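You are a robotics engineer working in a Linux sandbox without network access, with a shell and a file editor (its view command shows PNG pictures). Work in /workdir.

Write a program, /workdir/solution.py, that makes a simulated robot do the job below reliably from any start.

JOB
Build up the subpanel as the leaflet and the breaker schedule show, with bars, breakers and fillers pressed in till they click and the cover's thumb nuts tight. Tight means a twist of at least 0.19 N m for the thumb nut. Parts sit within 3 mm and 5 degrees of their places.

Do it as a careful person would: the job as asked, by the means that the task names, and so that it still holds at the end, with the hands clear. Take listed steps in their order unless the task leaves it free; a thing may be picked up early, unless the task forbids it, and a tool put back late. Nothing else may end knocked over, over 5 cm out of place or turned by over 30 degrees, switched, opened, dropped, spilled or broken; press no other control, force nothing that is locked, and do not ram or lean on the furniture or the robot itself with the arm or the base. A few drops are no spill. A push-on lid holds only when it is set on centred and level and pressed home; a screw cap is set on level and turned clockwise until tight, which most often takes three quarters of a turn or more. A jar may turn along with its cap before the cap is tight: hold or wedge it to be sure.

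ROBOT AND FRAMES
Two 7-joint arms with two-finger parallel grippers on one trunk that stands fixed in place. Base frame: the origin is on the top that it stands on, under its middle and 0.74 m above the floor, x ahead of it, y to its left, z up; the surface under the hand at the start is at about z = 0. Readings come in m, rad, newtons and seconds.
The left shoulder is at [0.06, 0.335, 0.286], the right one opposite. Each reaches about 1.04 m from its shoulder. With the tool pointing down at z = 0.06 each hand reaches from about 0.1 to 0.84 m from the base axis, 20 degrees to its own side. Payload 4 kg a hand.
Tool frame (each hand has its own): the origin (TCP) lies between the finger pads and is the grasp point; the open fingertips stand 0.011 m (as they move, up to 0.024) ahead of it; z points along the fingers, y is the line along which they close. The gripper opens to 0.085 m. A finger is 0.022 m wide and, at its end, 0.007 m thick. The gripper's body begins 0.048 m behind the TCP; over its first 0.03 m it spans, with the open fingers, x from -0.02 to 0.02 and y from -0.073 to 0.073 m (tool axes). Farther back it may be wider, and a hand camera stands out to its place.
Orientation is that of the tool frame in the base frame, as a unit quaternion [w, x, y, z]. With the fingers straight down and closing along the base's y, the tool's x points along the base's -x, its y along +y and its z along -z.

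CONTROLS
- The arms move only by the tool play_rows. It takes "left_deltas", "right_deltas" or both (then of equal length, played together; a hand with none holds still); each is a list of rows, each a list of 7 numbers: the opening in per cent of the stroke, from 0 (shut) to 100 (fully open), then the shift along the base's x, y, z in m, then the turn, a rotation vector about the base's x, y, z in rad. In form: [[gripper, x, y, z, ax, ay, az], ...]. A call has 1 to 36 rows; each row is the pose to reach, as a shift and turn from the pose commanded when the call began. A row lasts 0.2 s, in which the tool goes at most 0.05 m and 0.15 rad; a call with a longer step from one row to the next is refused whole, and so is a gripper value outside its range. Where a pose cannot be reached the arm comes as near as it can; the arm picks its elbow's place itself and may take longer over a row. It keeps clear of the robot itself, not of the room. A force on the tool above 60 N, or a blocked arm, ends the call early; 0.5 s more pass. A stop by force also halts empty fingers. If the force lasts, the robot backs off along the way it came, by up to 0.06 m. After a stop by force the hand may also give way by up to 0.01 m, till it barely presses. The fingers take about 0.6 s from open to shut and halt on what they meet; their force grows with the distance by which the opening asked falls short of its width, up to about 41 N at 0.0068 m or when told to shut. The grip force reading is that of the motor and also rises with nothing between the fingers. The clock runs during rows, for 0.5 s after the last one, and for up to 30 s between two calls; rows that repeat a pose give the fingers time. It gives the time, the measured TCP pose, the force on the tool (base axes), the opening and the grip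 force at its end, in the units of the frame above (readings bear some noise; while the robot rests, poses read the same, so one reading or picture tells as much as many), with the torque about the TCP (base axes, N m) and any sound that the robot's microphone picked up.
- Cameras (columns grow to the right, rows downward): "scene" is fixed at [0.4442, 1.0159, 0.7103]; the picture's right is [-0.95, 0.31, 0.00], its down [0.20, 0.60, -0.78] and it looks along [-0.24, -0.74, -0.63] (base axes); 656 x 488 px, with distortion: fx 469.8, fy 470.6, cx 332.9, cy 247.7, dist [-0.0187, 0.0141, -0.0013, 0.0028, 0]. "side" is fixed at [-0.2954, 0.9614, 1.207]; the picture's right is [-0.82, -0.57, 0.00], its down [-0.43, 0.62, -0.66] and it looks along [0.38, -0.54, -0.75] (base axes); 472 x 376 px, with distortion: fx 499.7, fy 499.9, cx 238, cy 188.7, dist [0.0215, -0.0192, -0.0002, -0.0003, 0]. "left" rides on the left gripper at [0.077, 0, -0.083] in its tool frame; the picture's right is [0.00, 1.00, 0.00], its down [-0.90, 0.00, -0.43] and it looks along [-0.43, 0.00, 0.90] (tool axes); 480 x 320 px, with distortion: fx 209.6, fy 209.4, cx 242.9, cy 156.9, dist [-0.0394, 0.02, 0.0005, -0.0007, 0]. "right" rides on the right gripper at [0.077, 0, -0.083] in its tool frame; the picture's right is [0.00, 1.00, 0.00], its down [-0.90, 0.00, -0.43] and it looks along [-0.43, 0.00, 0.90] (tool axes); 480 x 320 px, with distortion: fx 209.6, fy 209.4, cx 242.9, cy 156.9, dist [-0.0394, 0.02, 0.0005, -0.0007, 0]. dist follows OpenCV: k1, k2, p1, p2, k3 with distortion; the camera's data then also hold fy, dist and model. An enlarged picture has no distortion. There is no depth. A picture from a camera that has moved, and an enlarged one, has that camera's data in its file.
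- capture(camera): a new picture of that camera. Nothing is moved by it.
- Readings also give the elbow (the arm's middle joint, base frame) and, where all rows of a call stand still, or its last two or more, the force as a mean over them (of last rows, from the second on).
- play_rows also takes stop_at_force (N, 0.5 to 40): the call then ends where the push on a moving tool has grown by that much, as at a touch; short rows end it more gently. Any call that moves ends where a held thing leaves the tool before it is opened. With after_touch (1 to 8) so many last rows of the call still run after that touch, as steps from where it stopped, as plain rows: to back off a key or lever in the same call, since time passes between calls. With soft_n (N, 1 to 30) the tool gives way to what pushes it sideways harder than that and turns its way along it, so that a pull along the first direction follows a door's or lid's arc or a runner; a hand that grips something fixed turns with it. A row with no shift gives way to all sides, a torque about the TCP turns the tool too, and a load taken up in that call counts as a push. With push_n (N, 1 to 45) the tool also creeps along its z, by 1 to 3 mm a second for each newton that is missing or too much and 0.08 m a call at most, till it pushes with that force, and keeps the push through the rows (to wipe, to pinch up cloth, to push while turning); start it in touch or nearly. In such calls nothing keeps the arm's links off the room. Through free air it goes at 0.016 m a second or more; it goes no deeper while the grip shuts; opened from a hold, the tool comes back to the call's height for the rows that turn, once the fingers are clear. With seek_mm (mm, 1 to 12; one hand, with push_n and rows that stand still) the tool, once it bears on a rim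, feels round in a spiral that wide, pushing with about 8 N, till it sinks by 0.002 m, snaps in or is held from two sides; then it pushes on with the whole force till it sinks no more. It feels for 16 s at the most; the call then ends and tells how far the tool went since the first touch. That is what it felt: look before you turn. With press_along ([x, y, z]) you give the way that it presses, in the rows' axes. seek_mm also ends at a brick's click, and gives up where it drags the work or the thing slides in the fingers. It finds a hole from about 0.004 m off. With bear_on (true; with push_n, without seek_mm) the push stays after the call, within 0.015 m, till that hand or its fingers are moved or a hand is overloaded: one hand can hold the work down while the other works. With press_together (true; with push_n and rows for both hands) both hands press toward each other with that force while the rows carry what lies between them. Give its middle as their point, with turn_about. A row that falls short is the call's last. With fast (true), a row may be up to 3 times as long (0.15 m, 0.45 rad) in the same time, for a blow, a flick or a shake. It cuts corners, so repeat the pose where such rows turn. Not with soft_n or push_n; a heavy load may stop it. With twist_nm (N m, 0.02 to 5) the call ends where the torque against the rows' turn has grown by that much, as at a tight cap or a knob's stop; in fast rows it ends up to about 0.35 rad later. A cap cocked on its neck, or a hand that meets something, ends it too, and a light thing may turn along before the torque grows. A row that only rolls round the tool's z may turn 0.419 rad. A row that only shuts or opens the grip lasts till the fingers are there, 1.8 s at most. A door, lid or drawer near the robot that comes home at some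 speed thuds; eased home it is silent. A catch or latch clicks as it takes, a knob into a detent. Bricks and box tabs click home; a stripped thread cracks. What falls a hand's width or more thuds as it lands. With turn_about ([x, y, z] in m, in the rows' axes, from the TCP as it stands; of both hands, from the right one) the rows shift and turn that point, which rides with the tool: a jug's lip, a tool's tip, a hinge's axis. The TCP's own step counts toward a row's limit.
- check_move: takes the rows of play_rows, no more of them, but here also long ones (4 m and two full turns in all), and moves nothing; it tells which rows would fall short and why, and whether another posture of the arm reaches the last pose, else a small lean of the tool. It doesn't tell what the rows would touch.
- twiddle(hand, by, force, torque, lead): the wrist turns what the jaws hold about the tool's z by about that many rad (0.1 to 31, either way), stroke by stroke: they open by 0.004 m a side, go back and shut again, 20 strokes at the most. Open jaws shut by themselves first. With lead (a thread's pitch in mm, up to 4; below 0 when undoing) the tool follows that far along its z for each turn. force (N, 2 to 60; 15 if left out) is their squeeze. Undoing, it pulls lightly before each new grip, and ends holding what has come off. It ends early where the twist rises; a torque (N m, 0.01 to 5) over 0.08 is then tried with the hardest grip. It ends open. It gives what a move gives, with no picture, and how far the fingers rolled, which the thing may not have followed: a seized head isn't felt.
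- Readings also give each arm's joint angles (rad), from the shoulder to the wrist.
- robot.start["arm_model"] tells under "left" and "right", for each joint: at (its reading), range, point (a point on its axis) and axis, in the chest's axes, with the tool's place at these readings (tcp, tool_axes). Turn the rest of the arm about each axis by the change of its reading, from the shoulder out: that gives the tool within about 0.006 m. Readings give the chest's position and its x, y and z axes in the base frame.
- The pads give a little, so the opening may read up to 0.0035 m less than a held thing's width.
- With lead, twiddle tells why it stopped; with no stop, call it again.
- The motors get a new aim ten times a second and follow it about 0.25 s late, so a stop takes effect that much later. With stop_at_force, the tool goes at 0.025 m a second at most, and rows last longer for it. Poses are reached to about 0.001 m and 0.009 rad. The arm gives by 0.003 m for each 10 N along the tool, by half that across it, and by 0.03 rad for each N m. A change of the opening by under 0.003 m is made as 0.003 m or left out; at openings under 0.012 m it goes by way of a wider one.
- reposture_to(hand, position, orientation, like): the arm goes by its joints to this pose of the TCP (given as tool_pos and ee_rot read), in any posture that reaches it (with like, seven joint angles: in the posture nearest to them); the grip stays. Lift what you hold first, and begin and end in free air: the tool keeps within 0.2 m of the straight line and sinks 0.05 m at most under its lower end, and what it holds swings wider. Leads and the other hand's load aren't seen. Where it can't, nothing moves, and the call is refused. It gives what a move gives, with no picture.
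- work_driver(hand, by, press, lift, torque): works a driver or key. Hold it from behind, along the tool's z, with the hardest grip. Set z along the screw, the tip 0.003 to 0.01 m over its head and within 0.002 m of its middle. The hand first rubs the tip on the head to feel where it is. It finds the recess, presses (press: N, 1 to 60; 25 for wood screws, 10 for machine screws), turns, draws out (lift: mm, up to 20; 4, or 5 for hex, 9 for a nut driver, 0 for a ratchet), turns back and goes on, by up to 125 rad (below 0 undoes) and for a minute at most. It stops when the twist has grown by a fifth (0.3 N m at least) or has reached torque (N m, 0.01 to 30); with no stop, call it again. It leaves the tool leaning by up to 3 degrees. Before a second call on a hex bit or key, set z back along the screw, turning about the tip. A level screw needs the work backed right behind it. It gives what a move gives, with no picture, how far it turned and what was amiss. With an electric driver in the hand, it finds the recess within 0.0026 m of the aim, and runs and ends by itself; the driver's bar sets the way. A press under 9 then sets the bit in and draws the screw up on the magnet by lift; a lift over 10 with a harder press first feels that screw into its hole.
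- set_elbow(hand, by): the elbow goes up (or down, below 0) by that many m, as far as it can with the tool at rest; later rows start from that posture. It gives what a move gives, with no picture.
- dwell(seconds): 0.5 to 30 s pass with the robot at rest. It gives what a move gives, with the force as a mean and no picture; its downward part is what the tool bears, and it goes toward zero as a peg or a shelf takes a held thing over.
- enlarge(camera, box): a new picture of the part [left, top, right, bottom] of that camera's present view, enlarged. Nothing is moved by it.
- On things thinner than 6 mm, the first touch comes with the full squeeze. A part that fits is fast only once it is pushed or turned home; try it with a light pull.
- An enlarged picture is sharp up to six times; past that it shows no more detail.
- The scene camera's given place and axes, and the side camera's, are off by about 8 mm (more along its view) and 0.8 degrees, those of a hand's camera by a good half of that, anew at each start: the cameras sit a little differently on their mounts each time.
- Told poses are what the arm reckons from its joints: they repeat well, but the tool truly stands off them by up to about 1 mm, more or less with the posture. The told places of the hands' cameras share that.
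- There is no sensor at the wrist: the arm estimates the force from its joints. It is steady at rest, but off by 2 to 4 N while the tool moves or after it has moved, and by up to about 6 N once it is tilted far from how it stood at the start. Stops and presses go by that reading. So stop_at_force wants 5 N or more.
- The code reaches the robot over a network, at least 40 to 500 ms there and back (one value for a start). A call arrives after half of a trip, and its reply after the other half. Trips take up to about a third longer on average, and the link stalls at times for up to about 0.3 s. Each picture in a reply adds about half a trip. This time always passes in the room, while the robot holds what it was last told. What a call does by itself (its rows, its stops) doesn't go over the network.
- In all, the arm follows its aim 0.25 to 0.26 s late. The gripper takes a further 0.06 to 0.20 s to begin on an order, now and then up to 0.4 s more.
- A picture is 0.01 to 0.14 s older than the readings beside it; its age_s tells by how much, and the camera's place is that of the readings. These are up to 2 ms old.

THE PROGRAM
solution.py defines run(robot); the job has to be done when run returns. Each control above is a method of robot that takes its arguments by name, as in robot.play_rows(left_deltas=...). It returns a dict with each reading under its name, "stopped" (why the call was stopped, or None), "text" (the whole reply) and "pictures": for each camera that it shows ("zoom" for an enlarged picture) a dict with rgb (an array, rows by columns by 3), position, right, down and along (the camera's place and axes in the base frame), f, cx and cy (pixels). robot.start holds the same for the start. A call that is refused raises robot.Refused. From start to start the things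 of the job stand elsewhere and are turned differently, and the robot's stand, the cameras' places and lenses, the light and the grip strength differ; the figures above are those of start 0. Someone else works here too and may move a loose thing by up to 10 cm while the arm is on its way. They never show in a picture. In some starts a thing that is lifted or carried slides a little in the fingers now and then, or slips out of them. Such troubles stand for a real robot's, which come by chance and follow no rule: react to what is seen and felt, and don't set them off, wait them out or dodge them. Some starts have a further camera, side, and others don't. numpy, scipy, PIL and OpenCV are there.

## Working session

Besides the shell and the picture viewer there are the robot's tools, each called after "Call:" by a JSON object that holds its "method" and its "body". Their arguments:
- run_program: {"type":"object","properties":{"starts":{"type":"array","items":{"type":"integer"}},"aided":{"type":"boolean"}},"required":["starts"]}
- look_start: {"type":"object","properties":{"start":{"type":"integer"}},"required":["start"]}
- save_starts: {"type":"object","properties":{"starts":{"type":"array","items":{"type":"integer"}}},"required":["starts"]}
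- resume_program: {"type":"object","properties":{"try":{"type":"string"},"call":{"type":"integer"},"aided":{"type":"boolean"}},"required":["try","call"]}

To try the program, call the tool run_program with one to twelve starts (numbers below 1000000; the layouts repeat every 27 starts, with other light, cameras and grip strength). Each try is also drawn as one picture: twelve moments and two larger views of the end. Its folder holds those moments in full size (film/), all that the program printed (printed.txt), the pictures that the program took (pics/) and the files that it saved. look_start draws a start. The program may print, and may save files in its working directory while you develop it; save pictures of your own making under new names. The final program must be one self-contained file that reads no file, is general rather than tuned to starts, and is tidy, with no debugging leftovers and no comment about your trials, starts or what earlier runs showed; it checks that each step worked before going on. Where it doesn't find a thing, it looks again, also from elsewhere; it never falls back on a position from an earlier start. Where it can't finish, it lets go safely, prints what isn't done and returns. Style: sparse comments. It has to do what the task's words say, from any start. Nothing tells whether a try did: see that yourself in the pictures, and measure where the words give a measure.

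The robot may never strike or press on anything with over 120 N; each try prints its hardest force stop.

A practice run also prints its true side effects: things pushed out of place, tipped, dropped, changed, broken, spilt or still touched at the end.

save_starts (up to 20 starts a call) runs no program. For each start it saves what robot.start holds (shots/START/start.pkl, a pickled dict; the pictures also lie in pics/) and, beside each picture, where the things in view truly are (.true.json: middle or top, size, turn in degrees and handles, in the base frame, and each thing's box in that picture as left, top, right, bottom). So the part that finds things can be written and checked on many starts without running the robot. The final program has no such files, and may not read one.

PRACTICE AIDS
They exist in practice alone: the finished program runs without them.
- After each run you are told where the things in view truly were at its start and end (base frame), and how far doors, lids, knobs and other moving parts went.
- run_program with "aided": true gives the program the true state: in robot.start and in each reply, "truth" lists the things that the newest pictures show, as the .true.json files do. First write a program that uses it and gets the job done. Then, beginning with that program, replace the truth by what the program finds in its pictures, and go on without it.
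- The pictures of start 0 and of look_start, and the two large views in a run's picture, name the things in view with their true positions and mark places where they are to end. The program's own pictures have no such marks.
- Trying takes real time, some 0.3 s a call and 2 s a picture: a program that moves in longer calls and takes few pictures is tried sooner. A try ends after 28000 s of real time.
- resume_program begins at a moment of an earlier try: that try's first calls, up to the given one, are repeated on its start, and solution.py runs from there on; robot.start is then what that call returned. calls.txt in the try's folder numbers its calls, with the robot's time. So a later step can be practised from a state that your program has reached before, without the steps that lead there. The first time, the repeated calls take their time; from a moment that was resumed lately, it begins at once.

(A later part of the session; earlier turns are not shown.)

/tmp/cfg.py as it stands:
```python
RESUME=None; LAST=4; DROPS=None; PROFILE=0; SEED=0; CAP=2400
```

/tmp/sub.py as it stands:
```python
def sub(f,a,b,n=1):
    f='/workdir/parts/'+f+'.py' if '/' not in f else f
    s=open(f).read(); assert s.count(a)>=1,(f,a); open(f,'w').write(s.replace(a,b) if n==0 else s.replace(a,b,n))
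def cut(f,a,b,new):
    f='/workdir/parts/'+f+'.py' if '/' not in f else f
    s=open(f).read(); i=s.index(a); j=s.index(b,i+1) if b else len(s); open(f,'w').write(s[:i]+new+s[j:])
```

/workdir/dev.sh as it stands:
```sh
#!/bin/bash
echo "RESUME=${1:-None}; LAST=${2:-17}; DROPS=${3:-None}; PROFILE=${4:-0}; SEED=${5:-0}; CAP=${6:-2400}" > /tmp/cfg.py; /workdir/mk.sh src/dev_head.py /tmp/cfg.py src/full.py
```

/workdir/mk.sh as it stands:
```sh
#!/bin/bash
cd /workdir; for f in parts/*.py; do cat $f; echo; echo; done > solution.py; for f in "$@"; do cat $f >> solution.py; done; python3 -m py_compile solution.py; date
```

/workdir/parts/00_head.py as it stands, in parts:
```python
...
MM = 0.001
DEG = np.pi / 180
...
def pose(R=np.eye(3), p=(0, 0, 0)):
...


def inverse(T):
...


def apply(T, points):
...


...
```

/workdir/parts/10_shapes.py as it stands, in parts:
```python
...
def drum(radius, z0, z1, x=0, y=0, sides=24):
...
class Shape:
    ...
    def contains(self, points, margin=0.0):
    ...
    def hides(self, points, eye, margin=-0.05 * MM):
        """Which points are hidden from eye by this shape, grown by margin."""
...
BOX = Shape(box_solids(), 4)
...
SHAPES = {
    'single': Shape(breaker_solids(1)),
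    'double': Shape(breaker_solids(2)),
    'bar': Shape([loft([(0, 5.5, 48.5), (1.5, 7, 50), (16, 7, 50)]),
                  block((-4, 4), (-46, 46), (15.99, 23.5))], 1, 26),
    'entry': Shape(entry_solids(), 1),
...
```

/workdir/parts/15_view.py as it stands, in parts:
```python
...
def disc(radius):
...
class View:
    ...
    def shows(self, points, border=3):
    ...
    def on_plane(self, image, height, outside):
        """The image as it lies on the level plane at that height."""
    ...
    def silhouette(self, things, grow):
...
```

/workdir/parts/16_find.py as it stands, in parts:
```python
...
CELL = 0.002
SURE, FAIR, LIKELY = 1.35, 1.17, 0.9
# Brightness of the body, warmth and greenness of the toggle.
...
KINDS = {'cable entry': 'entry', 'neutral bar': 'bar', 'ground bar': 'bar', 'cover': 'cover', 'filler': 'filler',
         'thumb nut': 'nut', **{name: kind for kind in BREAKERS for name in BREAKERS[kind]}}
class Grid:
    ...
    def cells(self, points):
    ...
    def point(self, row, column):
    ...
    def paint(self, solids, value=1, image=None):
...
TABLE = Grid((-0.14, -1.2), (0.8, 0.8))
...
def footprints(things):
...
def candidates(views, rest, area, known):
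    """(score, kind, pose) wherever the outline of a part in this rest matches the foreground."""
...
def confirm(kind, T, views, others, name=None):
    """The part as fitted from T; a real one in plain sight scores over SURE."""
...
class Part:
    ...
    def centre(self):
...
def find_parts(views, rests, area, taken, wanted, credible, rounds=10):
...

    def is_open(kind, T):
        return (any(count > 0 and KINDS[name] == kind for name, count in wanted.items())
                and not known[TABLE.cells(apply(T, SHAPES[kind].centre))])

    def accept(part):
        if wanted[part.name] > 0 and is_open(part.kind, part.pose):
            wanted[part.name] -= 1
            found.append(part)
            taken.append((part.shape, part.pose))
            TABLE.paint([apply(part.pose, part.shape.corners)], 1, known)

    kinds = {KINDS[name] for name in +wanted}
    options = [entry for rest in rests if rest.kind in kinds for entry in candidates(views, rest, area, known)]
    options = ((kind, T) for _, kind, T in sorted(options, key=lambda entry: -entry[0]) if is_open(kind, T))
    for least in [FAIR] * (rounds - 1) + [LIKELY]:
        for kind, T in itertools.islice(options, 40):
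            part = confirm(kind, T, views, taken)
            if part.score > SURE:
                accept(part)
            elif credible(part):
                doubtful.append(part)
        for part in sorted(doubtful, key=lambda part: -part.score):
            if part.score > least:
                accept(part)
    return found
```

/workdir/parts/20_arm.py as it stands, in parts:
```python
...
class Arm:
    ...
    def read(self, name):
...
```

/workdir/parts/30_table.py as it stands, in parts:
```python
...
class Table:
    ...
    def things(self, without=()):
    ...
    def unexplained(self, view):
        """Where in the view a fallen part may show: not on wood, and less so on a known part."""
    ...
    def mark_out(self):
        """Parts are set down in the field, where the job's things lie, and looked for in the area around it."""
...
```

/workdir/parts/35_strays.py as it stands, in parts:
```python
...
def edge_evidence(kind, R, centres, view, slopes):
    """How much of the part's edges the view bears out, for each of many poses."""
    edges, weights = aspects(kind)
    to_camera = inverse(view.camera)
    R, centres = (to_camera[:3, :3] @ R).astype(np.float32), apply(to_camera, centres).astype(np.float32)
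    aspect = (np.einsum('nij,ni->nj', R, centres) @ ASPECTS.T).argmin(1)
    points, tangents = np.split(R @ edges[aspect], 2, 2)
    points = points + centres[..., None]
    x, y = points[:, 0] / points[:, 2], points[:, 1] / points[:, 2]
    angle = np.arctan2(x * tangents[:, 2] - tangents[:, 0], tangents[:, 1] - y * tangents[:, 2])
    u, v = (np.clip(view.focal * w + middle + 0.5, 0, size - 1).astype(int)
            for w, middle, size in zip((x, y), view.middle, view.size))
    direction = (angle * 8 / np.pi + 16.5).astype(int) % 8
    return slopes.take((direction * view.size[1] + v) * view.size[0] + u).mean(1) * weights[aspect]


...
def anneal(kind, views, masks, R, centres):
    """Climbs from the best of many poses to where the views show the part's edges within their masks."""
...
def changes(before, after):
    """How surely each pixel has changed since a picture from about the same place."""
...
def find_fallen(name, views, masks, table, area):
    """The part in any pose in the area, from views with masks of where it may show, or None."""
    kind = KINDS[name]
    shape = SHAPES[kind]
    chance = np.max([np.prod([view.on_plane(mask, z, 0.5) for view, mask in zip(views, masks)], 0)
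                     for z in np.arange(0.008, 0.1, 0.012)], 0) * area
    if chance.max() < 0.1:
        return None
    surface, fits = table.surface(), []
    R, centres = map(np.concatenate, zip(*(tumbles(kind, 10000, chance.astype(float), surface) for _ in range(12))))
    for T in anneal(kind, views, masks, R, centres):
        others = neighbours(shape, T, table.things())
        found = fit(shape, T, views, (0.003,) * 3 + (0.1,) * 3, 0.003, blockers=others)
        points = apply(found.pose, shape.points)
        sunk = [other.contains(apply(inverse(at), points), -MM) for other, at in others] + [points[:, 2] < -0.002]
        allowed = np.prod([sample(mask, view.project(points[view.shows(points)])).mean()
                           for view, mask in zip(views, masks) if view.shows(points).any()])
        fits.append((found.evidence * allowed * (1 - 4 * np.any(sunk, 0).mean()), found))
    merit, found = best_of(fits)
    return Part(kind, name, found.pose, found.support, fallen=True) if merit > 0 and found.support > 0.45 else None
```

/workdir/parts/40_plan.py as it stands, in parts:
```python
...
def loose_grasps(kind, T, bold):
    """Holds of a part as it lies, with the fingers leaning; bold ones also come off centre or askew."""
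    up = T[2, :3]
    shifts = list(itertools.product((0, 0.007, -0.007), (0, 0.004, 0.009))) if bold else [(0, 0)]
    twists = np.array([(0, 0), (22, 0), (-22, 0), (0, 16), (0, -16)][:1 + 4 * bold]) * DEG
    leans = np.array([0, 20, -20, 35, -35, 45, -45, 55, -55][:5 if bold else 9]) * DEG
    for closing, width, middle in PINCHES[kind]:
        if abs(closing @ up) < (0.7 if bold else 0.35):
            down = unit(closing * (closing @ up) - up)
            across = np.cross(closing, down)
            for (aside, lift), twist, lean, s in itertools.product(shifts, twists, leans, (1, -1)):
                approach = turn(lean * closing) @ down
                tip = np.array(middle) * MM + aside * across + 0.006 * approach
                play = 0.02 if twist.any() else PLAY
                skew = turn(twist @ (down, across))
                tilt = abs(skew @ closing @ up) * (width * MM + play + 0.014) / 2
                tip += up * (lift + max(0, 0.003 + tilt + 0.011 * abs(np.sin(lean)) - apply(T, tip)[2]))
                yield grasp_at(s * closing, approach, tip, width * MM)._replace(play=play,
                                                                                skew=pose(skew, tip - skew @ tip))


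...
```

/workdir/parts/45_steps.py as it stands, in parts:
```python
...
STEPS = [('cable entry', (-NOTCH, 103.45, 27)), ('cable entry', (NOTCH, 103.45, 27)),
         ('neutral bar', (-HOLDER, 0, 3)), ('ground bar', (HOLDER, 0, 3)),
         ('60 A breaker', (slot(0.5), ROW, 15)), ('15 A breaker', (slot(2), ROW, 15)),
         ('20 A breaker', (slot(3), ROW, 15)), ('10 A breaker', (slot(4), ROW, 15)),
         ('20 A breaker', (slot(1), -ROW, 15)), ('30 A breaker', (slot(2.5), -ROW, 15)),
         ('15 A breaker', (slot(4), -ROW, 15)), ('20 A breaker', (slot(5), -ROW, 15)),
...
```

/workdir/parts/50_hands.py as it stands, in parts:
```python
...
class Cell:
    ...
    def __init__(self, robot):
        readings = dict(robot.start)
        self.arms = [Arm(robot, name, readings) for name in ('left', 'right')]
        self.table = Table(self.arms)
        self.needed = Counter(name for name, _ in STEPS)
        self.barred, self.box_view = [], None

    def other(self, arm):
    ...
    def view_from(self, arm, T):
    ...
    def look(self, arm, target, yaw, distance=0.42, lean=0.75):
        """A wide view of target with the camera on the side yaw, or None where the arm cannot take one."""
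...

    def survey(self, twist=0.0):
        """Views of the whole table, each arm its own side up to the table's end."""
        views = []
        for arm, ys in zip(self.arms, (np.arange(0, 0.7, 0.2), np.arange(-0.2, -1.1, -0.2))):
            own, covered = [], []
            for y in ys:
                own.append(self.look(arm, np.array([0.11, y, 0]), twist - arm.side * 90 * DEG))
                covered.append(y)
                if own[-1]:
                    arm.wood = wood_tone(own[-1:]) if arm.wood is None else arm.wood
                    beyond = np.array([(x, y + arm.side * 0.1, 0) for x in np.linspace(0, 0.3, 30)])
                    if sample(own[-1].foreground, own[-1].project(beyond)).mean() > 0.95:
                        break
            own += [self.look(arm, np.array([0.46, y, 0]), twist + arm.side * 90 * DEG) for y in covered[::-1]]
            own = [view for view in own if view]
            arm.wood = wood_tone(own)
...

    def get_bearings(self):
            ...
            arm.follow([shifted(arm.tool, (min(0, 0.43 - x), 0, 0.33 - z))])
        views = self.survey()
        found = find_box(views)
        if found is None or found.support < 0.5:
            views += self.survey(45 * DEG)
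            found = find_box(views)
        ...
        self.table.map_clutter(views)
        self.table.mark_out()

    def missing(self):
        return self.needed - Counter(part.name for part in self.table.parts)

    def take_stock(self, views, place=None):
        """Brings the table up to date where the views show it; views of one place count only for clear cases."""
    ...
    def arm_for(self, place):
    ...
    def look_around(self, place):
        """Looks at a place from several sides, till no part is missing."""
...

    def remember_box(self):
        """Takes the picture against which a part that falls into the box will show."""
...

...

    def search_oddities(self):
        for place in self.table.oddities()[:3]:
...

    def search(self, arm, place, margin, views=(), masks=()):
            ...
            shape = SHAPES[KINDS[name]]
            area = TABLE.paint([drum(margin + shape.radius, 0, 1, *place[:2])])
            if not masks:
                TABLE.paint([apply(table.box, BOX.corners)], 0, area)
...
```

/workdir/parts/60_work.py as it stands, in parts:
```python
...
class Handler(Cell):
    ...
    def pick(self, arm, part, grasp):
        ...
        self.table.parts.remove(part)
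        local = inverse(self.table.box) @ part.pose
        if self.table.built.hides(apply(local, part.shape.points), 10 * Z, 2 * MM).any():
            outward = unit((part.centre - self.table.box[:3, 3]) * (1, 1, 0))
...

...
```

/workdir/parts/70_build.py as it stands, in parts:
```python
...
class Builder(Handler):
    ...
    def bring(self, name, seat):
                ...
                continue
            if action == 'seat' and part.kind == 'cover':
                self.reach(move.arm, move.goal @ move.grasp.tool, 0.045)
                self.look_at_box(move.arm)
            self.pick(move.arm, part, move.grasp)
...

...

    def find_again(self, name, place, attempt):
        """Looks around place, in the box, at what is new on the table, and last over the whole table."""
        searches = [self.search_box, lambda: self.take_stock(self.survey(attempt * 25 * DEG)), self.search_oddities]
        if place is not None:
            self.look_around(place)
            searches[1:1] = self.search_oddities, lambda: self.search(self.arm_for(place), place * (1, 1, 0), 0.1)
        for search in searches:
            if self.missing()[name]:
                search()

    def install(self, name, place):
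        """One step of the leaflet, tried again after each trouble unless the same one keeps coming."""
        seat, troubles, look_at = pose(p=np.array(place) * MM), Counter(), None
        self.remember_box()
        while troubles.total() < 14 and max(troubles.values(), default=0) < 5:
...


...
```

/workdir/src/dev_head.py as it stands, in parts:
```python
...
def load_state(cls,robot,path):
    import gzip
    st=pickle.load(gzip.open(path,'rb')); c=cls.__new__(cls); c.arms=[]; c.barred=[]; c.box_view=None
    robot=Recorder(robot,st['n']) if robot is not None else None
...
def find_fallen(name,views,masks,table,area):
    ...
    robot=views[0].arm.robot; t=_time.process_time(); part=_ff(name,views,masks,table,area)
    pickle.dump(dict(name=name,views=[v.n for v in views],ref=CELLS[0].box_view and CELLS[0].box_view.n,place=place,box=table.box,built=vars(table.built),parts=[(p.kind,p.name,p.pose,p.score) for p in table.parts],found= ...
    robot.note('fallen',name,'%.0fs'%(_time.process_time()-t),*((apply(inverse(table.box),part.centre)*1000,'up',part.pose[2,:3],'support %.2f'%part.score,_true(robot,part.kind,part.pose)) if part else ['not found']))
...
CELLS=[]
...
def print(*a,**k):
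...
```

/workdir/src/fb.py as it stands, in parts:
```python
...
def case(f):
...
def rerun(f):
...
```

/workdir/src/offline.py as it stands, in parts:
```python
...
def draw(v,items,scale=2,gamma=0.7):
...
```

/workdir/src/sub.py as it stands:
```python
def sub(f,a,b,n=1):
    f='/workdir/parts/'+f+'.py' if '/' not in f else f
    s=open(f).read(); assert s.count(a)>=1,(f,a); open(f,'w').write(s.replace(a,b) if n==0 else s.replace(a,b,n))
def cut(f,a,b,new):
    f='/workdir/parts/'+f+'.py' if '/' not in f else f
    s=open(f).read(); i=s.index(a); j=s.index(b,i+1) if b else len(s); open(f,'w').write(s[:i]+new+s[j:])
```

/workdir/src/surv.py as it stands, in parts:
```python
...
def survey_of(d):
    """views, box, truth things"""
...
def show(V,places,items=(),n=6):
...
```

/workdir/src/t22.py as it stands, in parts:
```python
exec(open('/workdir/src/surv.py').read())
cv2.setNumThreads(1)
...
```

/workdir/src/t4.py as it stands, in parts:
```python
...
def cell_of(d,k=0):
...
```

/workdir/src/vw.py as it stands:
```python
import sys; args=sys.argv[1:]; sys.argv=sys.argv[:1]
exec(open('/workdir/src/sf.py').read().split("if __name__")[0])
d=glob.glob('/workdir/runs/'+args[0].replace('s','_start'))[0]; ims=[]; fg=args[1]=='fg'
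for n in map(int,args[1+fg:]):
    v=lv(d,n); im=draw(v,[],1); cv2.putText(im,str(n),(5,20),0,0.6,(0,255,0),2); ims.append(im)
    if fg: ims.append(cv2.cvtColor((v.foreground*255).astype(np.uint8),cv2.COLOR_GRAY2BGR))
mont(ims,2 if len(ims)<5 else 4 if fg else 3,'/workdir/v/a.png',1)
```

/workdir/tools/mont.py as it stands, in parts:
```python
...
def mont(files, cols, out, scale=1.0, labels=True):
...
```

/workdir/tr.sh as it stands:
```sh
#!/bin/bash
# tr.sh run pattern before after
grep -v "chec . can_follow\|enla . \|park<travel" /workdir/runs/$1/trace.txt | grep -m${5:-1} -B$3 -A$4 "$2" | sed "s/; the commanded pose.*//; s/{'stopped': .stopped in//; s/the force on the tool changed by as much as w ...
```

```bash
cd /workdir; cat > /tmp/e.py <<'EOF'
exec(open('/workdir/src/sub.py').read())
sub('16_find',"SURE, FAIR, LIKELY = 1.35, 1.17, 0.9","CERTAIN, SURE, FAIR, LIKELY = 1.55, 1.35, 1.17, 0.9")
cut('16_find',"    def is_open(kind, T):",None,'''    def is_open(kind, T):
        return (any(count > 0 and KINDS[name] == kind for name, count in wanted.items())
                and known[TABLE.cells(apply(T, SHAPES[kind].corners))].mean() < 0.2
                and not known[TABLE.cells(apply(T, SHAPES[kind].centre))])

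    def fitted(place=(0, 0), within=np.inf):
        for k in np.flatnonzero(np.linalg.norm(places - place[:2], axis=1) < within):
            if untried[k] and is_open(*options[k][1:]):
                untried[k] = False
                yield confirm(*options[k][1:], views, taken)

    def is_wanted(part):
        return wanted[part.name] > 0 and is_open(part.kind, part.pose)

    def accept(part):
        if part.score < CERTAIN:
            rivals = filter(is_wanted, itertools.islice(fitted(part.centre, 0.03), 8))
            part = max([part, *rivals], key=lambda rival: rival.score)
        wanted[part.name] -= 1
        found.append(part)
        taken.append((part.shape, part.pose))
        TABLE.paint([apply(part.pose, part.shape.corners)], 1, known)

    kinds = {KINDS[name] for name in +wanted}
    options = sorted((entry for rest in rests if rest.kind in kinds for entry in candidates(views, rest, area, known)),
                     key=lambda entry: -entry[0])
    places = np.reshape([apply(T, SHAPES[kind].centre)[:2] for _, kind, T in options], (-1, 2))
    untried, queue = np.ones(len(options), bool), fitted()
    for least in [FAIR] * (rounds - 1) + [LIKELY]:
        for part in filter(is_wanted, itertools.islice(queue, 40)):
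            if part.score > CERTAIN:
                accept(part)
            elif part.score > SURE or credible(part):
                doubtful.append(part)
        for part in filter(is_wanted, sorted(doubtful, key=lambda part: -part.score)):
            if part.score > least:
                accept(part)
    return found
''')
EOF
python3 /tmp/e.py; ./dev.sh; head -20 src/t4.py; head -30 src/offline.py
(OMP_NUM_THREADS=1 timeout 570 python3 src/t21.py runs/027_start33 runs/023_start36 runs/023_start40 runs/020_start20 runs/020_start21 runs/027_start73 runs/026_start46 > /tmp/a.txt 2>&1 &
OMP_NUM_THREADS=1 timeout 570 python3 src/t21.py runs/023_start27 runs/023_start30 runs/023_start31 runs/023_start32 runs/023_start34 runs/023_start35 runs/023_start42 runs/023_start43 > /tmp/b.txt 2>&1; wait); cat /tmp/a.txt /tmp/b.txt
```

```text
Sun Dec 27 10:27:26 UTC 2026
# offline planner test on state_0.pkl files or survey dirs
exec(open('/workdir/src/offline.py').read())
import os,gzip
class C: pass
def cell_of(d,k=0):
    c=C(); c.barred=[]
    if os.path.exists(d+f'/state_{k}.pkl'):
        st=pickle.load(gzip.open(d+f'/state_{k}.pkl')); c.arms=[]
        for x in st['arms']:
            a=Arm.__new__(Arm); vars(a).update(x); a.readings=st['readings']; a.load=None; c.arms.append(a)
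        c.table=Table.__new__(Table); vars(c.table).update(st['table']); c.table.clutter=c.table.clutter.astype(np.float32); c.table.parts=[Part(*p) for p in st['parts']]; c.table.built=Shape.__new__(Shape); vars(c.table.built).update(st['built']); upgrade(c.table.built); c.needed=st['rest']['needed']
    else:
        V,fa,st=load_run(d); c.arms=[Arm(Fake(st),n,st) for n in('left','right')]
        tb=c.table=Table(c.arms); tb.box=fa['right'].box; tb.parts=[Part(*a) for a in pickle.load(open(d+'/parts.pkl','rb'))]
        tb.map_clutter(V)
    if not hasattr(c.table,'area') or c.table.area.all(): c.table.mark_out()
    c.table.posts=[(p[0],p[-1]) for p in c.table.posts]; c.table.phantoms=getattr(c.table,'phantoms',[]); c.__class__=Builder
    return c
def dry(c,stop=None):
    tb=c.table; out=[]
import pickle,sys,glob,json,time
sys.path.insert(0,'/workdir/tools')
from mont import mont
for f in sorted(glob.glob('/workdir/parts/*.py')): exec(compile(open(f).read(),f,'exec'))
np.set_printoptions(precision=2,suppress=True,linewidth=170)
class Fake:
    class Refused(Exception): pass
    def __init__(s,start): s.start=start
class FakeArm:
    def __init__(s,name): s.name=name; s.camera_error=np.eye(4)
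def load_views(d,arms=None,name='views.pkl'):
    arms=arms or {n:FakeArm(n) for n in('left','right')}; V=[]
    for p in pickle.load(open(f'{d}/{name}','rb')):
        a=arms[p['hand']]; a.tool,a.opening=p['tool'],p['opening']; v=View(p,a); v.rgb=p['rgb']; v.d=p; V.append(v)
    for a in arms.values():
        if not hasattr(a,'wood'): a.wood=wood_tone([v for v in V if v.arm is a][:18])
    return V,arms
def draw(v,items,scale=2,gamma=0.7):
    im=cv2.resize((255*(v.rgb[...,::-1]/255.)**gamma).astype(np.uint8),None,fx=scale,fy=scale,interpolation=cv2.INTER_CUBIC)
    for it in items:
        sh,T=it[:2]; k,o=v.open_edges(sh,T,it[2] if len(it)>2 else ())
        for u in v.project(apply(T,sh.points[k])):
            q=np.round((u+.5)*scale-.5).astype(int); im[q[1]:q[1]+1+(scale>2),q[0]:q[0]+1+(scale>2)]=(255,0,255)
    return im
def yaw_of(T): return np.degrees(np.arctan2(-T[0,1],T[1,1]))
KIND={'cable entry':'entry','subpanel cover':'cover','double breaker':'double','single breaker':'single','neutral bar':'bar','ground bar':'bar','filler plate':'filler','thumb nut':'nut'}
def load_run(d):
    V,arms=load_views(d); out=pickle.load(open(d+'/out.pkl','rb'))
    for n,a in arms.items(): a.camera_error,a.box=out[n]
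    return V,arms,pickle.load(open(d+'/start.pkl','rb'))
027_start33 45s miss {'cable entry': 1} [('15 A breaker', 267.0, -969.0, 1.13, 'ok')]
023_start36 26s miss {} [('ground bar', 229.0, -575.0, 1.28, 'ok')]
023_start40 39s miss {'15 A breaker': 2, '10 A breaker': 1} [('30 A breaker', 579.0, -248.0, 1.34, 'BAD'), ('60 A breaker', 462.0, -72.0, 1.26, 'ok'), ('20 A breaker', 179.0, -169.0, 1.2, 'ok'), ('20 A breaker', 350.0, -51.0, 1.19, 'ok'), ('thumb nut', 448.0, -258.0, 1.23, 'ok'), ('thumb nut', 205.0, -46.0, 1.33, 'BAD'), ('filler', 568.0, 745.0, 1.17, 'BAD'), ('filler', 549.0, 299.0, 1.02, 'BAD'), ('20 A breaker', 363.0, -186.0, 0.96, 'ok')]
020_start20 30s miss {} [('20 A breaker', 67.0, -493.0, 1.31, 'ok'), ('neutral bar', 180.0, -80.0, 1.3, 'ok')]
020_start21 30s miss {} []
027_start73 37s miss {'15 A breaker': 1} [('ground bar', 394.0, -639.0, 1.34, 'ok'), ('15 A breaker', 440.0, -640.0, 1.32, 'ok')]
026_start46 35s miss {'15 A breaker': 1} [('ground bar', 393.0, -642.0, 1.32, 'ok'), ('15 A breaker', 439.0, -643.0, 1.24, 'ok')]
023_start27 18s miss {} []
023_start30 35s miss {} [('15 A breaker', 442.0, -548.0, 1.26, 'ok'), ('60 A breaker', 238.0, -776.0, 1.23, 'ok')]
023_start31 28s miss {} []
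023_start32 29s miss {} [('ground bar', 455.0, -822.0, 1.35, 'ok')]
023_start34 37s miss {} [('20 A breaker', 482.0, -76.0, 1.33, 'ok'), ('15 A breaker', 326.0, -327.0, 1.31, 'ok'), ('60 A breaker', 332.0, -211.0, 1.21, 'ok'), ('filler', 244.0, -209.0, 1.19, 'ok'), ('thumb nut', 85.0, -253.0, 1.34, 'ok'), ('10 A breaker', 321.0, -90.0, 1.16, 'ok'), ('30 A breaker', 443.0, -182.0, 1.15, 'ok')]
023_start35 24s miss {} []
023_start42 25s miss {} []
023_start43 33s miss {} [('cable entry', 186.0, -186.0, 1.32, 'ok'), ('filler', 295.0, -912.0, 1.31, 'ok'), ('15 A breaker', 338.0, -793.0, 1.23, 'ok'), ('20 A breaker', 216.0, -766.0, 1.23, 'ok')]
```

```bash
cd /workdir; grep enla runs/023_start40/trace.txt | head -16 | cut -c1-70; OMP_NUM_THREADS=1 python3 src/vw.py 023s40 fg $(grep enla runs/023_start40/trace.txt | grep "look" | head -16 | awk '{print $1}' | sed -n '8,15p')
```

```text
7 0s enla l look<survey<get_bearings 
9 0s enla l look<survey<get_bearings 
11 0s enla l look<survey<get_bearings 
13 0s enla l look<survey<get_bearings 
15 0s enla l look<survey<get_bearings 
17 0s enla l look<survey<get_bearings 
19 0s enla l look<survey<get_bearings 
21 0s enla l look<survey<get_bearings 
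24 0s enla r look<survey<get_bearings 
26 0s enla r look<survey<get_bearings 
28 0s enla r look<survey<get_bearings 
30 0s enla r look<survey<get_bearings 
35 0s enla r get_bearings 
37 0s enla r get_bearings 
39 0s enla r get_bearings 
41 0s enla r get_bearings Traceback (most recent call last):
  File "/workdir/src/vw.py", line 6, in <module>
    if fg: ims.append(cv2.cvtColor((v.foreground*255).astype(np.uint8),cv2.COLOR_GRAY2BGR))
                                    ^^^^^^^^^^^^
    val = self.func(instance)
  File "/workdir/parts/15_view.py", line 40, in foreground
    warmth, greenness = self.warmth - self.arm.wood[1], self.greenness - self.arm.wood[2]
                                      ~~~~~~~~~~~~~^^^
TypeError: 'NoneType' object is not subscriptable
```

View /workdir/v/a.png

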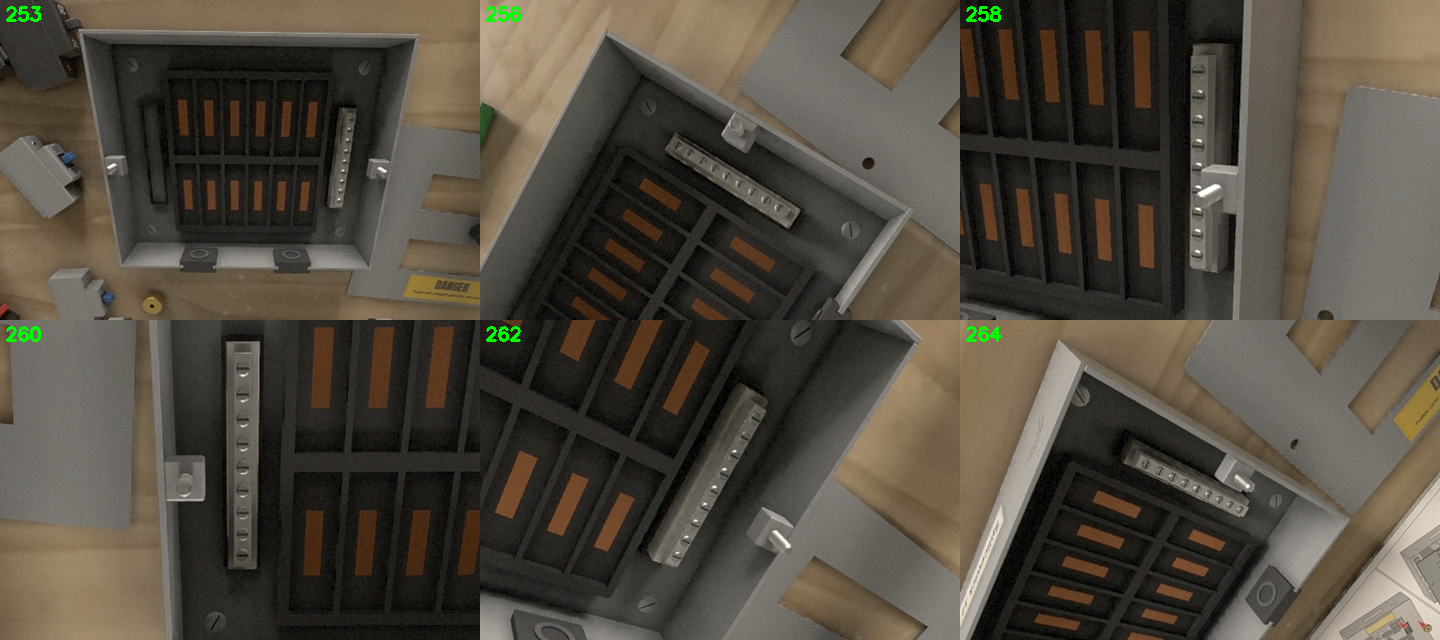

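```bash
cd /workdir; cat > src/t23.py <<'EOF'
exec(open('/workdir/src/surv.py').read())
d='runs/'+sys.argv[1].replace('s','_start'); V,box,tr=survey_of(d); ims=[]
print([(a.name,a.wood) for a in {v.arm for v in V}])
for v in V:
    if v.n in map(int,sys.argv[2:]):
        im=draw(v,[],1); cv2.putText(im,str(v.n),(5,20),0,0.6,(0,255,0),2); ims+=[im,cv2.cvtColor((v.foreground*255).astype(np.uint8),cv2.COLOR_GRAY2BGR)]
mont(ims,4,'/workdir/v/a.png',0.8)
EOF
OMP_NUM_THREADS=1 python3 src/t23.py 023s40 7 21 24 26 28 30
```

```text
[('right', array([4.32, 0.6 , 0.08], dtype=float32)), ('left', array([4.17, 0.59, 0.07], dtype=float32))]
```

View /workdir/v/a.png

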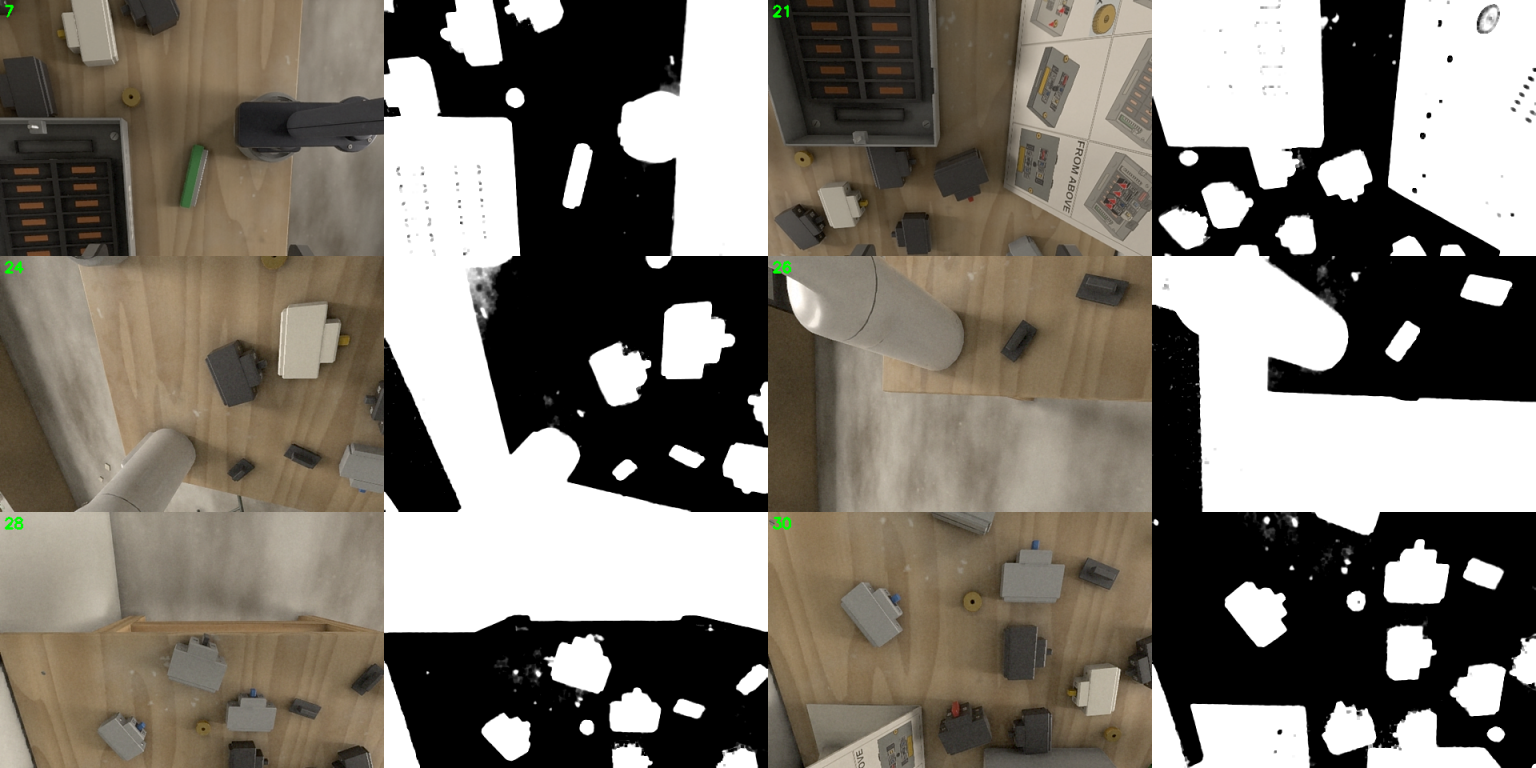

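```bash
cd /workdir; cat > /tmp/e.py <<'EOF'
exec(open('/workdir/src/sub.py').read())
sub('50_hands',"self.barred, self.box_view = [], None","self.barred, self.backdrops = [], {}")
sub('50_hands','''    def survey(self, twist=0.0):
        """Views of the whole table, each arm its own side up to the table's end."""
        views = []
''','''    def survey(self, number):
        """Views of the whole table, each arm its own side up to the table's end; each number gives other ones."""
        views, twist = [], number * 40 * DEG
''')
sub('50_hands',"            for y in ys:\n","            for y in ys + 0.1 * (number % 2):\n")
sub('50_hands',"views = self.survey()\n","views = self.survey(0) + self.survey(1)\n")
sub('50_hands',"views += self.survey(45 * DEG)","views += self.survey(2)")
sub('50_hands',"        self.table.mark_out()\n","""        self.table.mark_out()
        for part in self.table.parts:
            if part.kind == 'cover':
                self.remember('cover', part.shape, part.pose)
""")
cut('50_hands',"    def remember_box(self):","    def search_oddities(self):",'''    def remember(self, name, shape, T):
        """Takes the picture against which a part that falls into the box or onto the cover will show."""
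        self.backdrops.pop(name, None)
        for arm, yaw in itertools.product(sorted(self.arms, key=lambda arm: arm.parked), (np.pi, 0, np.pi / 2)):
            view = self.look(arm, apply(T, shape.centre), yaw, 0.33, 0.2)
            if view:
                self.backdrops[name] = view, (shape, T)
                break

    def search_on(self, name):
        """Looks for missing parts where the box or the cover has changed."""
        before, thing = self.backdrops.get(name, (None, None))
        view = before and self.view_from(before.arm, before.tool)
        if view:
            changed = changes(before, view) * view.silhouette([thing], 15) * (self.table.unexplained(view) > 0.55)
            if changed.sum() > 60:
                mask = cv2.dilate(cv2.morphologyEx(changed, cv2.MORPH_CLOSE, disc(15)), disc(8))
                height = apply(thing[1], thing[0].centre)[2]
                density = cv2.GaussianBlur(view.on_plane(changed, height, 0), (0, 0), 12)
                place = TABLE.point(*np.argwhere(density > 0.5 * density.max()).mean(0)) + height * Z
                self.search(before.arm, place, 0.05, [view], [mask])

''')
cut('70_build',"    def find_again(","    def install(",'''    def find_again(self, name, place, attempt):
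        """Looks around place, in the box, on the cover, at what is new on the table, and last over all of it."""
        searches = [lambda: self.search_on('box'), lambda: self.search_on('cover'),
                    lambda: self.take_stock(self.survey(attempt + 2)), self.search_oddities]
        if place is not None:
            self.look_around(place)
            searches[2:2] = self.search_oddities, lambda: self.search(self.arm_for(place), place * (1, 1, 0), 0.1)
        for search in searches:
            if self.missing()[name]:
                search()

''')
sub('70_build',"self.remember_box()","self.remember('box', BOX, self.table.box)")
sub('70_build',"""            if action == 'seat' and part.kind == 'cover':
""","""            if action == 'seat' and part.kind == 'cover':
                self.backdrops.pop('cover', None)
""")
sub('35_strays',"x, y = points[:, 0] / points[:, 2], points[:, 1] / points[:, 2]","x, y = (points[:, k] / np.maximum(points[:, 2], 0.005) for k in (0, 1))")
sub('35_strays',"    for T in anneal(kind, views, masks, R, centres):\n","""    seats = [table.box @ pose(p=np.array(place) * MM + 0.002 * Z) for step, place in STEPS if step == name]
    for T in anneal(kind, views, masks, R, centres) + [T for T in seats if area[TABLE.cells(T[:3, 3])]]:
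""")
sub('35_strays',"sunk = [other.contains(apply(inverse(at), points), -MM) for other, at in others] + [points[:, 2] < -0.002]",
"""sunk = [other.contains(apply(inverse(at), points), -MM) & (points[:, 2] > 0.008) for other, at in others]
        sunk.append(points[:, 2] < -0.002)""")
sub('60_work',"""        local = inverse(self.table.box) @ part.pose
        if self.table.built.hides(apply(local, part.shape.points), 10 * Z, 2 * MM).any():""","""        points = apply(inverse(self.table.box) @ part.pose, part.shape.points)
        if self.table.built.hides(points[points[:, 2] > part.centre[2]], 10 * Z, 2 * MM).any():""")
sub('40_plan',"""    up = T[2, :3]
    shifts =""","""    up, lowest = T[2, :3], apply(T, SHAPES[kind].corners)[:, 2].min()
    floor = 0.003 if lowest < 0.002 else lowest + 0.0045
    shifts =""")
sub('40_plan',"max(0, 0.003 + tilt + 0.011","max(0, floor + tilt + 0.011")
sub('src/dev_head.py',"c.box_view=None","c.backdrops={}")
sub('src/dev_head.py',"ref=CELLS[0].box_view and CELLS[0].box_view.n,","ref=next((b[0].n for b in CELLS[0].backdrops.values() if np.abs(b[0].tool-views[0].tool).max()<0.015),None),")
EOF
python3 /tmp/e.py; ./dev.sh; ls runs/*/fallen_*.pkl | wc -l;  ls runs/*/fallen_*.pkl | sed 's/runs.//; s/.fallen//' | tr '\n' ' '
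```

```text
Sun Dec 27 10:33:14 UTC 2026
88
025_start31_1001.pkl 025_start31_1088.pkl 025_start31_1101.pkl 025_start31_1160.pkl 025_start31_1870.pkl 025_start31_1932.pkl 025_start31_315.pkl 025_start31_383.pkl 025_start31_495.pkl 025_start31_609.pkl 025_start31_620.pkl 025_start31_651.pkl 025_start31_753.pkl 025_start31_806.pkl 025_start31_905.pkl 026_start46_1000.pkl 026_start46_1037.pkl 026_start46_1067.pkl 026_start46_1099.pkl 026_start46_1135.pkl 026_start46_252.pkl 026_start46_272.pkl 026_start46_282.pkl 026_start46_306.pkl 026_start46_873.pkl 026_start46_902.pkl 026_start46_931.pkl 026_start46_963.pkl 027_start33_1016.pkl 027_start33_1044.pkl 027_start33_1072.pkl 027_start33_1086.pkl 027_start33_1101.pkl 027_start33_210.pkl 027_start33_221.pkl 027_start33_235.pkl 027_start33_246.pkl 027_start33_257.pkl 027_start33_267.pkl 027_start33_329.pkl 027_start33_339.pkl 027_start33_413.pkl 027_start33_423.pkl 027_start33_433.pkl 027_start33_443.pkl 027_start33_454.pkl 027_start33_468.pkl 027_start33_539.pkl 027_start33_549.pkl 027_start33_559.pkl 027_start33_569.pkl 027_start33_587.pkl 027_start33_598.pkl 027_start33_655.pkl 027_start33_666.pkl 027_start33_680.pkl 027_start33_691.pkl 027_start33_761.pkl 027_start33_775.pkl 027_start33_887.pkl 027_start33_904.pkl 027_start33_925.pkl 027_start33_953.pkl 027_start33_967.pkl 027_start33_982.pkl 027_start49_161.pkl 027_start49_244.pkl 027_start49_258.pkl 027_start49_313.pkl 027_start49_323.pkl 027_start49_392.pkl 027_start49_406.pkl 027_start49_420.pkl 027_start49_484.pkl 027_start49_501.pkl 027_start49_512.pkl 027_start49_562.pkl 027_start49_615.pkl 027_start49_668.pkl 027_start49_679.pkl 027_start70_264.pkl 027_start70_285.pkl 027_start70_309.pkl 027_start70_333.pkl 027_start70_350.pkl 027_start70_413.pkl 027_start70_426.pkl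 027_start70_447.pkl 
```

```bash
cd /workdir; (OMP_NUM_THREADS=1 timeout 570 python3 src/fb.py runs/025_start31/fallen_*.pkl runs/027_start70/fallen_{264,285,309}.pkl > /tmp/a.txt 2>&1 &
OMP_NUM_THREADS=1 timeout 570 python3 src/fb.py runs/026_start46/fallen_{252,272,282,306,873,902}.pkl runs/027_start33/fallen_{210,221,235,246,257,267,329,339}.pkl runs/027_start49/fallen_{161,244,258,313}.pkl > /tmp/b.txt 2>&1; wait); cat /tmp/a.txt /tmp/b.txt
```

```text
027 264 neutral bar 7s chg 4363 [ 320. -482.   16.] sup 0.72
027 285 neutral bar 7s chg 4551 [ 320. -482.   16.] sup 0.70
027 309 neutral bar 11s chg 4195 [ 320. -482.   16.] sup 0.72
025 315 60 A breaker 8s chg 23465 place err [ 8. -1.] err [-0.1  0.4 -1.5] tilt 0/0 sup 0.66
025 383 15 A breaker 12s chg 12428 place err [16.  9.] err [-0.9 -0.2 -1.3] tilt 81/81 sup 0.70
025 495 20 A breaker 9s chg 15454 place err [ 7. 10.] err [-0.8  0.4 -0.2] tilt 90/90 sup 0.73
025 609 10 A breaker 8s chg 8417 place err [14. -0.] err [-0.7 -0.1 -0.1] tilt 42/43 sup 0.51
025 620 10 A breaker 6s chg -1 place err [-20. -35.] none
025 651 10 A breaker 9s chg 9108 place err [14. -1.] err [-0.6  0.1 -0.6] tilt 44/44 sup 0.68
025 753 20 A breaker 15s chg 9689 place err [-0. -0.] err [-0.3 -0.4 -1. ] tilt 8/8 sup 0.66
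025 806 30 A breaker 11s chg 14461 place err [25. -4.] err [-0.7  0.2 -1.1] tilt 76/76 sup 0.62
025 905 15 A breaker 8s chg 12218 place err [17.  5.] err [-0.   0.  -1.1] tilt 90/90 sup 0.60
025 1001 20 A breaker 8s chg 4937 place err [29. -4.] err [-0.9 -0.1 -1. ] tilt 92/92 sup 0.61
025 1088 cover 8s chg 25534 place err [-44. -60.] none
025 1101 cover 7s chg -1 place err [ -3. -27.] err [-0.1 -0.  -1.2] tilt 21/21 sup 0.81
025 1160 filler 12s chg 3115 place err [12. -8.] err [-0.3  0.8 -1.1] tilt 4/0 sup 0.73
025 1870 filler 13s chg 5396 place err [10. -2.] err [-0.  -0.7 -1.2] tilt 1/0 sup 0.53
025 1932 thumb nut 10s chg 4215 place err [13. -4.] err [-0.6 -0.1 -5.6] tilt 2/180 sup 0.54
027 161 cable entry 6s chg -1 place err [-198.  -18.] none
027 210 cable entry 7s chg -1 place err [-158.  -65.] none
027 221 15 A breaker 6s chg -1 place err [-239.  567.] err [-325.5  671.6   17.9] tilt 14/90 sup 0.54
027 235 cable entry 7s chg -1 place err [-89. 133.] err [-135.7   32.6   -0.6] tilt 3/0 sup 0.50
027 244 cable entry 9s chg -1 place err [  4. 306.] err [ 80.8 358.9   8.7] tilt 57/90 sup 0.69
027 246 15 A breaker 10s chg -1 place err [-170.  765.] none
026 252 ground bar 12s chg 2912 place err [-23.  -3.] err [-0.4 -1.1 -0.9] tilt 90/90 sup 0.70
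027 257 cable entry 8s chg -1 place err [-117.  101.] none
027 258 cable entry 7s chg -1 place err [-94. 250.] none
027 267 15 A breaker 6s chg -1 place err [-198.  733.] none
026 272 ground bar 8s chg 3015 place err [-12.  -3.] err [-0.2 -1.2 -1.3] tilt 88/90 sup 0.73
026 282 ground bar 6s chg -1 place err [ 16. -10.] err [112.9 -43.9  10.5] tilt 162/90 sup 0.89
026 306 ground bar 8s chg 2969 place err [-53.  -2.] err [-0.4 -1.2 -1.4] tilt 89/90 sup 0.70
027 313 cable entry 8s chg -1 place err [-228. -810.] none
027 329 cable entry 6s chg -1 place err [-87. 135.] err [-141.4   30.4    5.9] tilt 22/0 sup 0.53
027 339 15 A breaker 6s chg -1 place err [-167.  767.] err [-308.1  825.3   19.8] tilt 42/90 sup 0.61
026 873 thumb nut 7s chg 2417 place err [19.  8.] err [ 0.2 -0.9 -1.5] tilt 4/0 sup 0.59
026 902 thumb nut 7s chg 2476 place err [19.  8.] err [ 0.  -0.8 -1.5] tilt 3/0 sup 0.66
```

```bash
cd /workdir; OMP_NUM_THREADS=1 timeout 570 python3 src/fb.py runs/026_start46/fallen_282.pkl runs/027_start33/fallen_{221,235}.pkl runs/027_start49/fallen_244.pkl
```

```text
027 221 15 A breaker 11s chg -1 place err [-239.  567.] none
027 235 cable entry 11s chg -1 place err [-89. 133.] err [-136.    32.4   -0.7] tilt 4/0 sup 0.49
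027 244 cable entry 10s chg -1 place err [  4. 306.] err [ 82.  359.8   7.1] tilt 57/90 sup 0.68
026 282 ground bar 10s chg -1 place err [ 16. -10.] err [113.1 -43.9  10.2] tilt 162/90 sup 0.88
```

View /workdir/v/a.png

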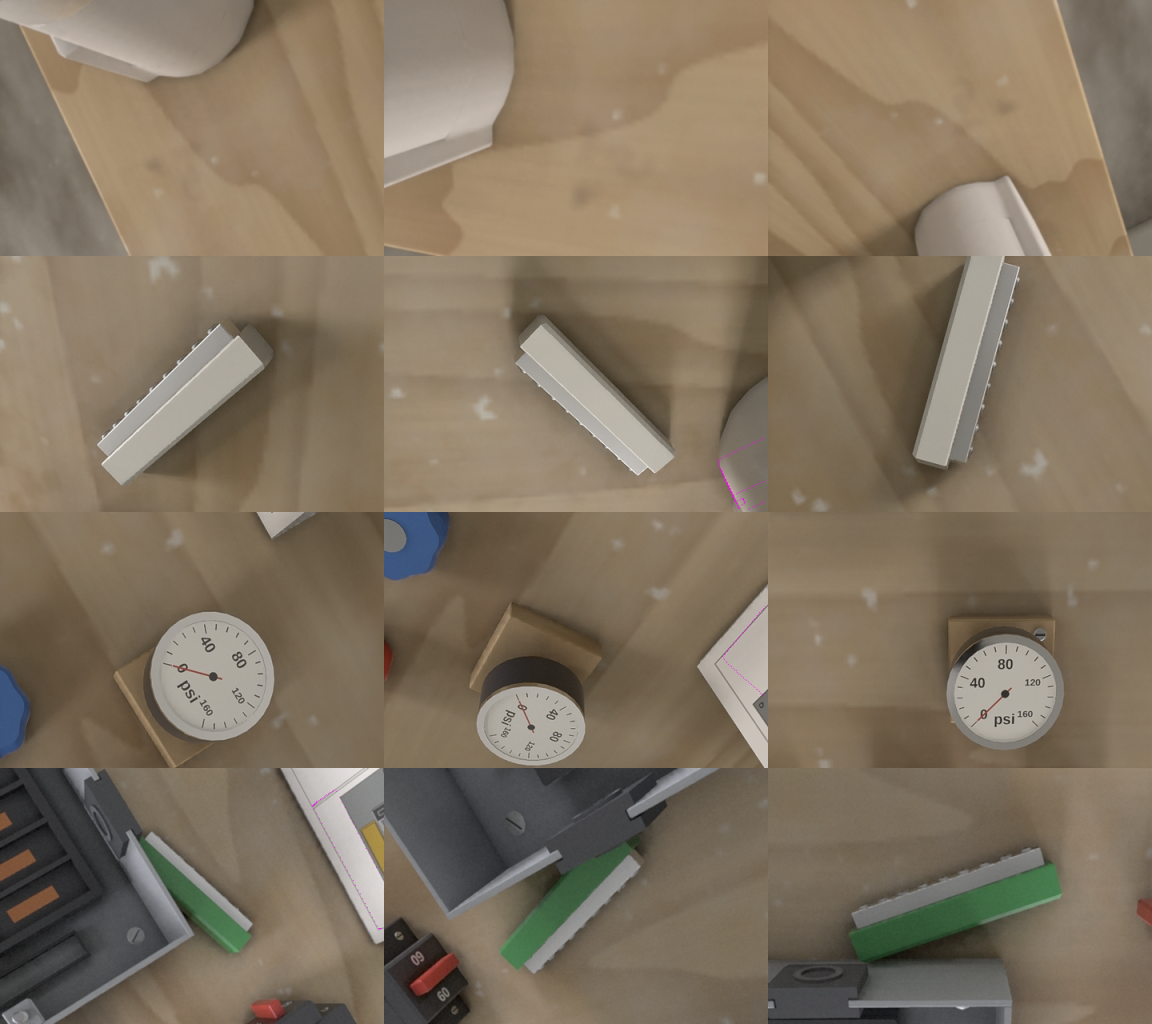

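```bash
cd /workdir; ./tr.sh 026_start46 "^252 " 3 60 | grep -v "play . route\|travel" | grep -v "^[0-9]* 0s" | head -50; cat > /tmp/t.py <<'EOF'
import sys; sys.argv=sys.argv[:1]
exec(open('/workdir/src/fb.py').read().split("if __name__")[0])
c,tb,V,ref,t=case('runs/026_start46/fallen_282.pkl'); print([(p.name,(p.centre*1000).round()) for p in tb.parts if p.kind=='bar'],t)
_b=best_of
def best_of(f):
    for m,x in f: print('%.0f ev %.0f sup %.2f'%(m,x.evidence,x.support),(x.pose[:3,3]*1000).round(),x.pose[2,:3])
    return _b(f)
rerun('runs/026_start46/fallen_282.pkl')
EOF
OMP_NUM_THREADS=1 python3 /tmp/t.py
```

```text
[] {'name': 'ground bar', 'centre': [0.403, -0.637, 0.007], 'size': [0.014, 0.1, 0.024], 'yaw': 18.0, 'tilt': 90, 'foot_top_z': [0.0, 0.014]}
86 ev 86 sup 0.71 [ 511. -681.   29.] [ 0.38  0.03 -0.92]
92 ev 92 sup 0.71 [ 510. -680.   20.] [-0.97 -0.05 -0.26]
97 ev 97 sup 0.74 [ 513. -684.   28.] [-0.32  0.05 -0.95]
94 ev 94 sup 0.70 [ 512. -683.   13.] [ 1.   -0.03  0.09]
63 ev 63 sup 0.77 [ 523. -687.   40.] [-0.58  0.04 -0.81]
49 ev 49 sup 0.51 [ 512. -668.   29.] [ 0.32 -0.01 -0.95]
33 ev 33 sup 0.51 [ 532. -689.   30.] [-0.71  0.24 -0.66]
29 ev 29 sup 0.53 [ 545. -678.   24.] [ 0.51 -0.05 -0.86]
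6 ev 7 sup 0.33 [ 508. -683.   26.] [-0.38  0.21 -0.9 ]
39 ev 39 sup 0.62 [ 531. -714.   34.] [-0.59  0.18 -0.78]
026 282 ground bar 10s chg -1 place err [ 16. -10.] err [113.6 -46.1   9.6] tilt 161/90 sup 0.74
```

```bash
cd /workdir; cat > /tmp/e.py <<'EOF'
exec(open('/workdir/src/sub.py').read())
sub('50_hands',"area = TABLE.paint([drum(margin + shape.radius, 0, 1, *place[:2])])\n","area = TABLE.paint([drum(margin + shape.radius, 0, 1, *place[:2])]) & table.area\n")
sub('35_strays',"""        fits.append((found.evidence * allowed * (1 - 4 * np.any(sunk, 0).mean()), found))
""","""        shown = np.mean([view.shows(points) for view in views]) > 0.5
        fits.append((found.evidence * allowed * shown * (1 - 4 * np.any(sunk, 0).mean()), found))
""")
EOF
python3 /tmp/e.py; cat > /tmp/t.py <<'EOF'
import sys; sys.argv=sys.argv[:1]
exec(open('/workdir/src/t4.py').read().split("if __name__")[0])
ims=[]
for d in ('runs/026_start46','runs/027_start33','runs/027_start49'):
    c=cell_of(d); t=c.table; im=np.zeros(TABLE.shape+(3,),np.uint8); im[...,0]=t.area*120; im[...,2]=t.familiar*200; im[...,1]=footprints(t.things())*200; ims.append(im[::-1,::-1].copy())
mont(ims,1,'/workdir/v/a.png',0.8)
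EOF
OMP_NUM_THREADS=1 python3 /tmp/t.py
```

```text
(no output)
```

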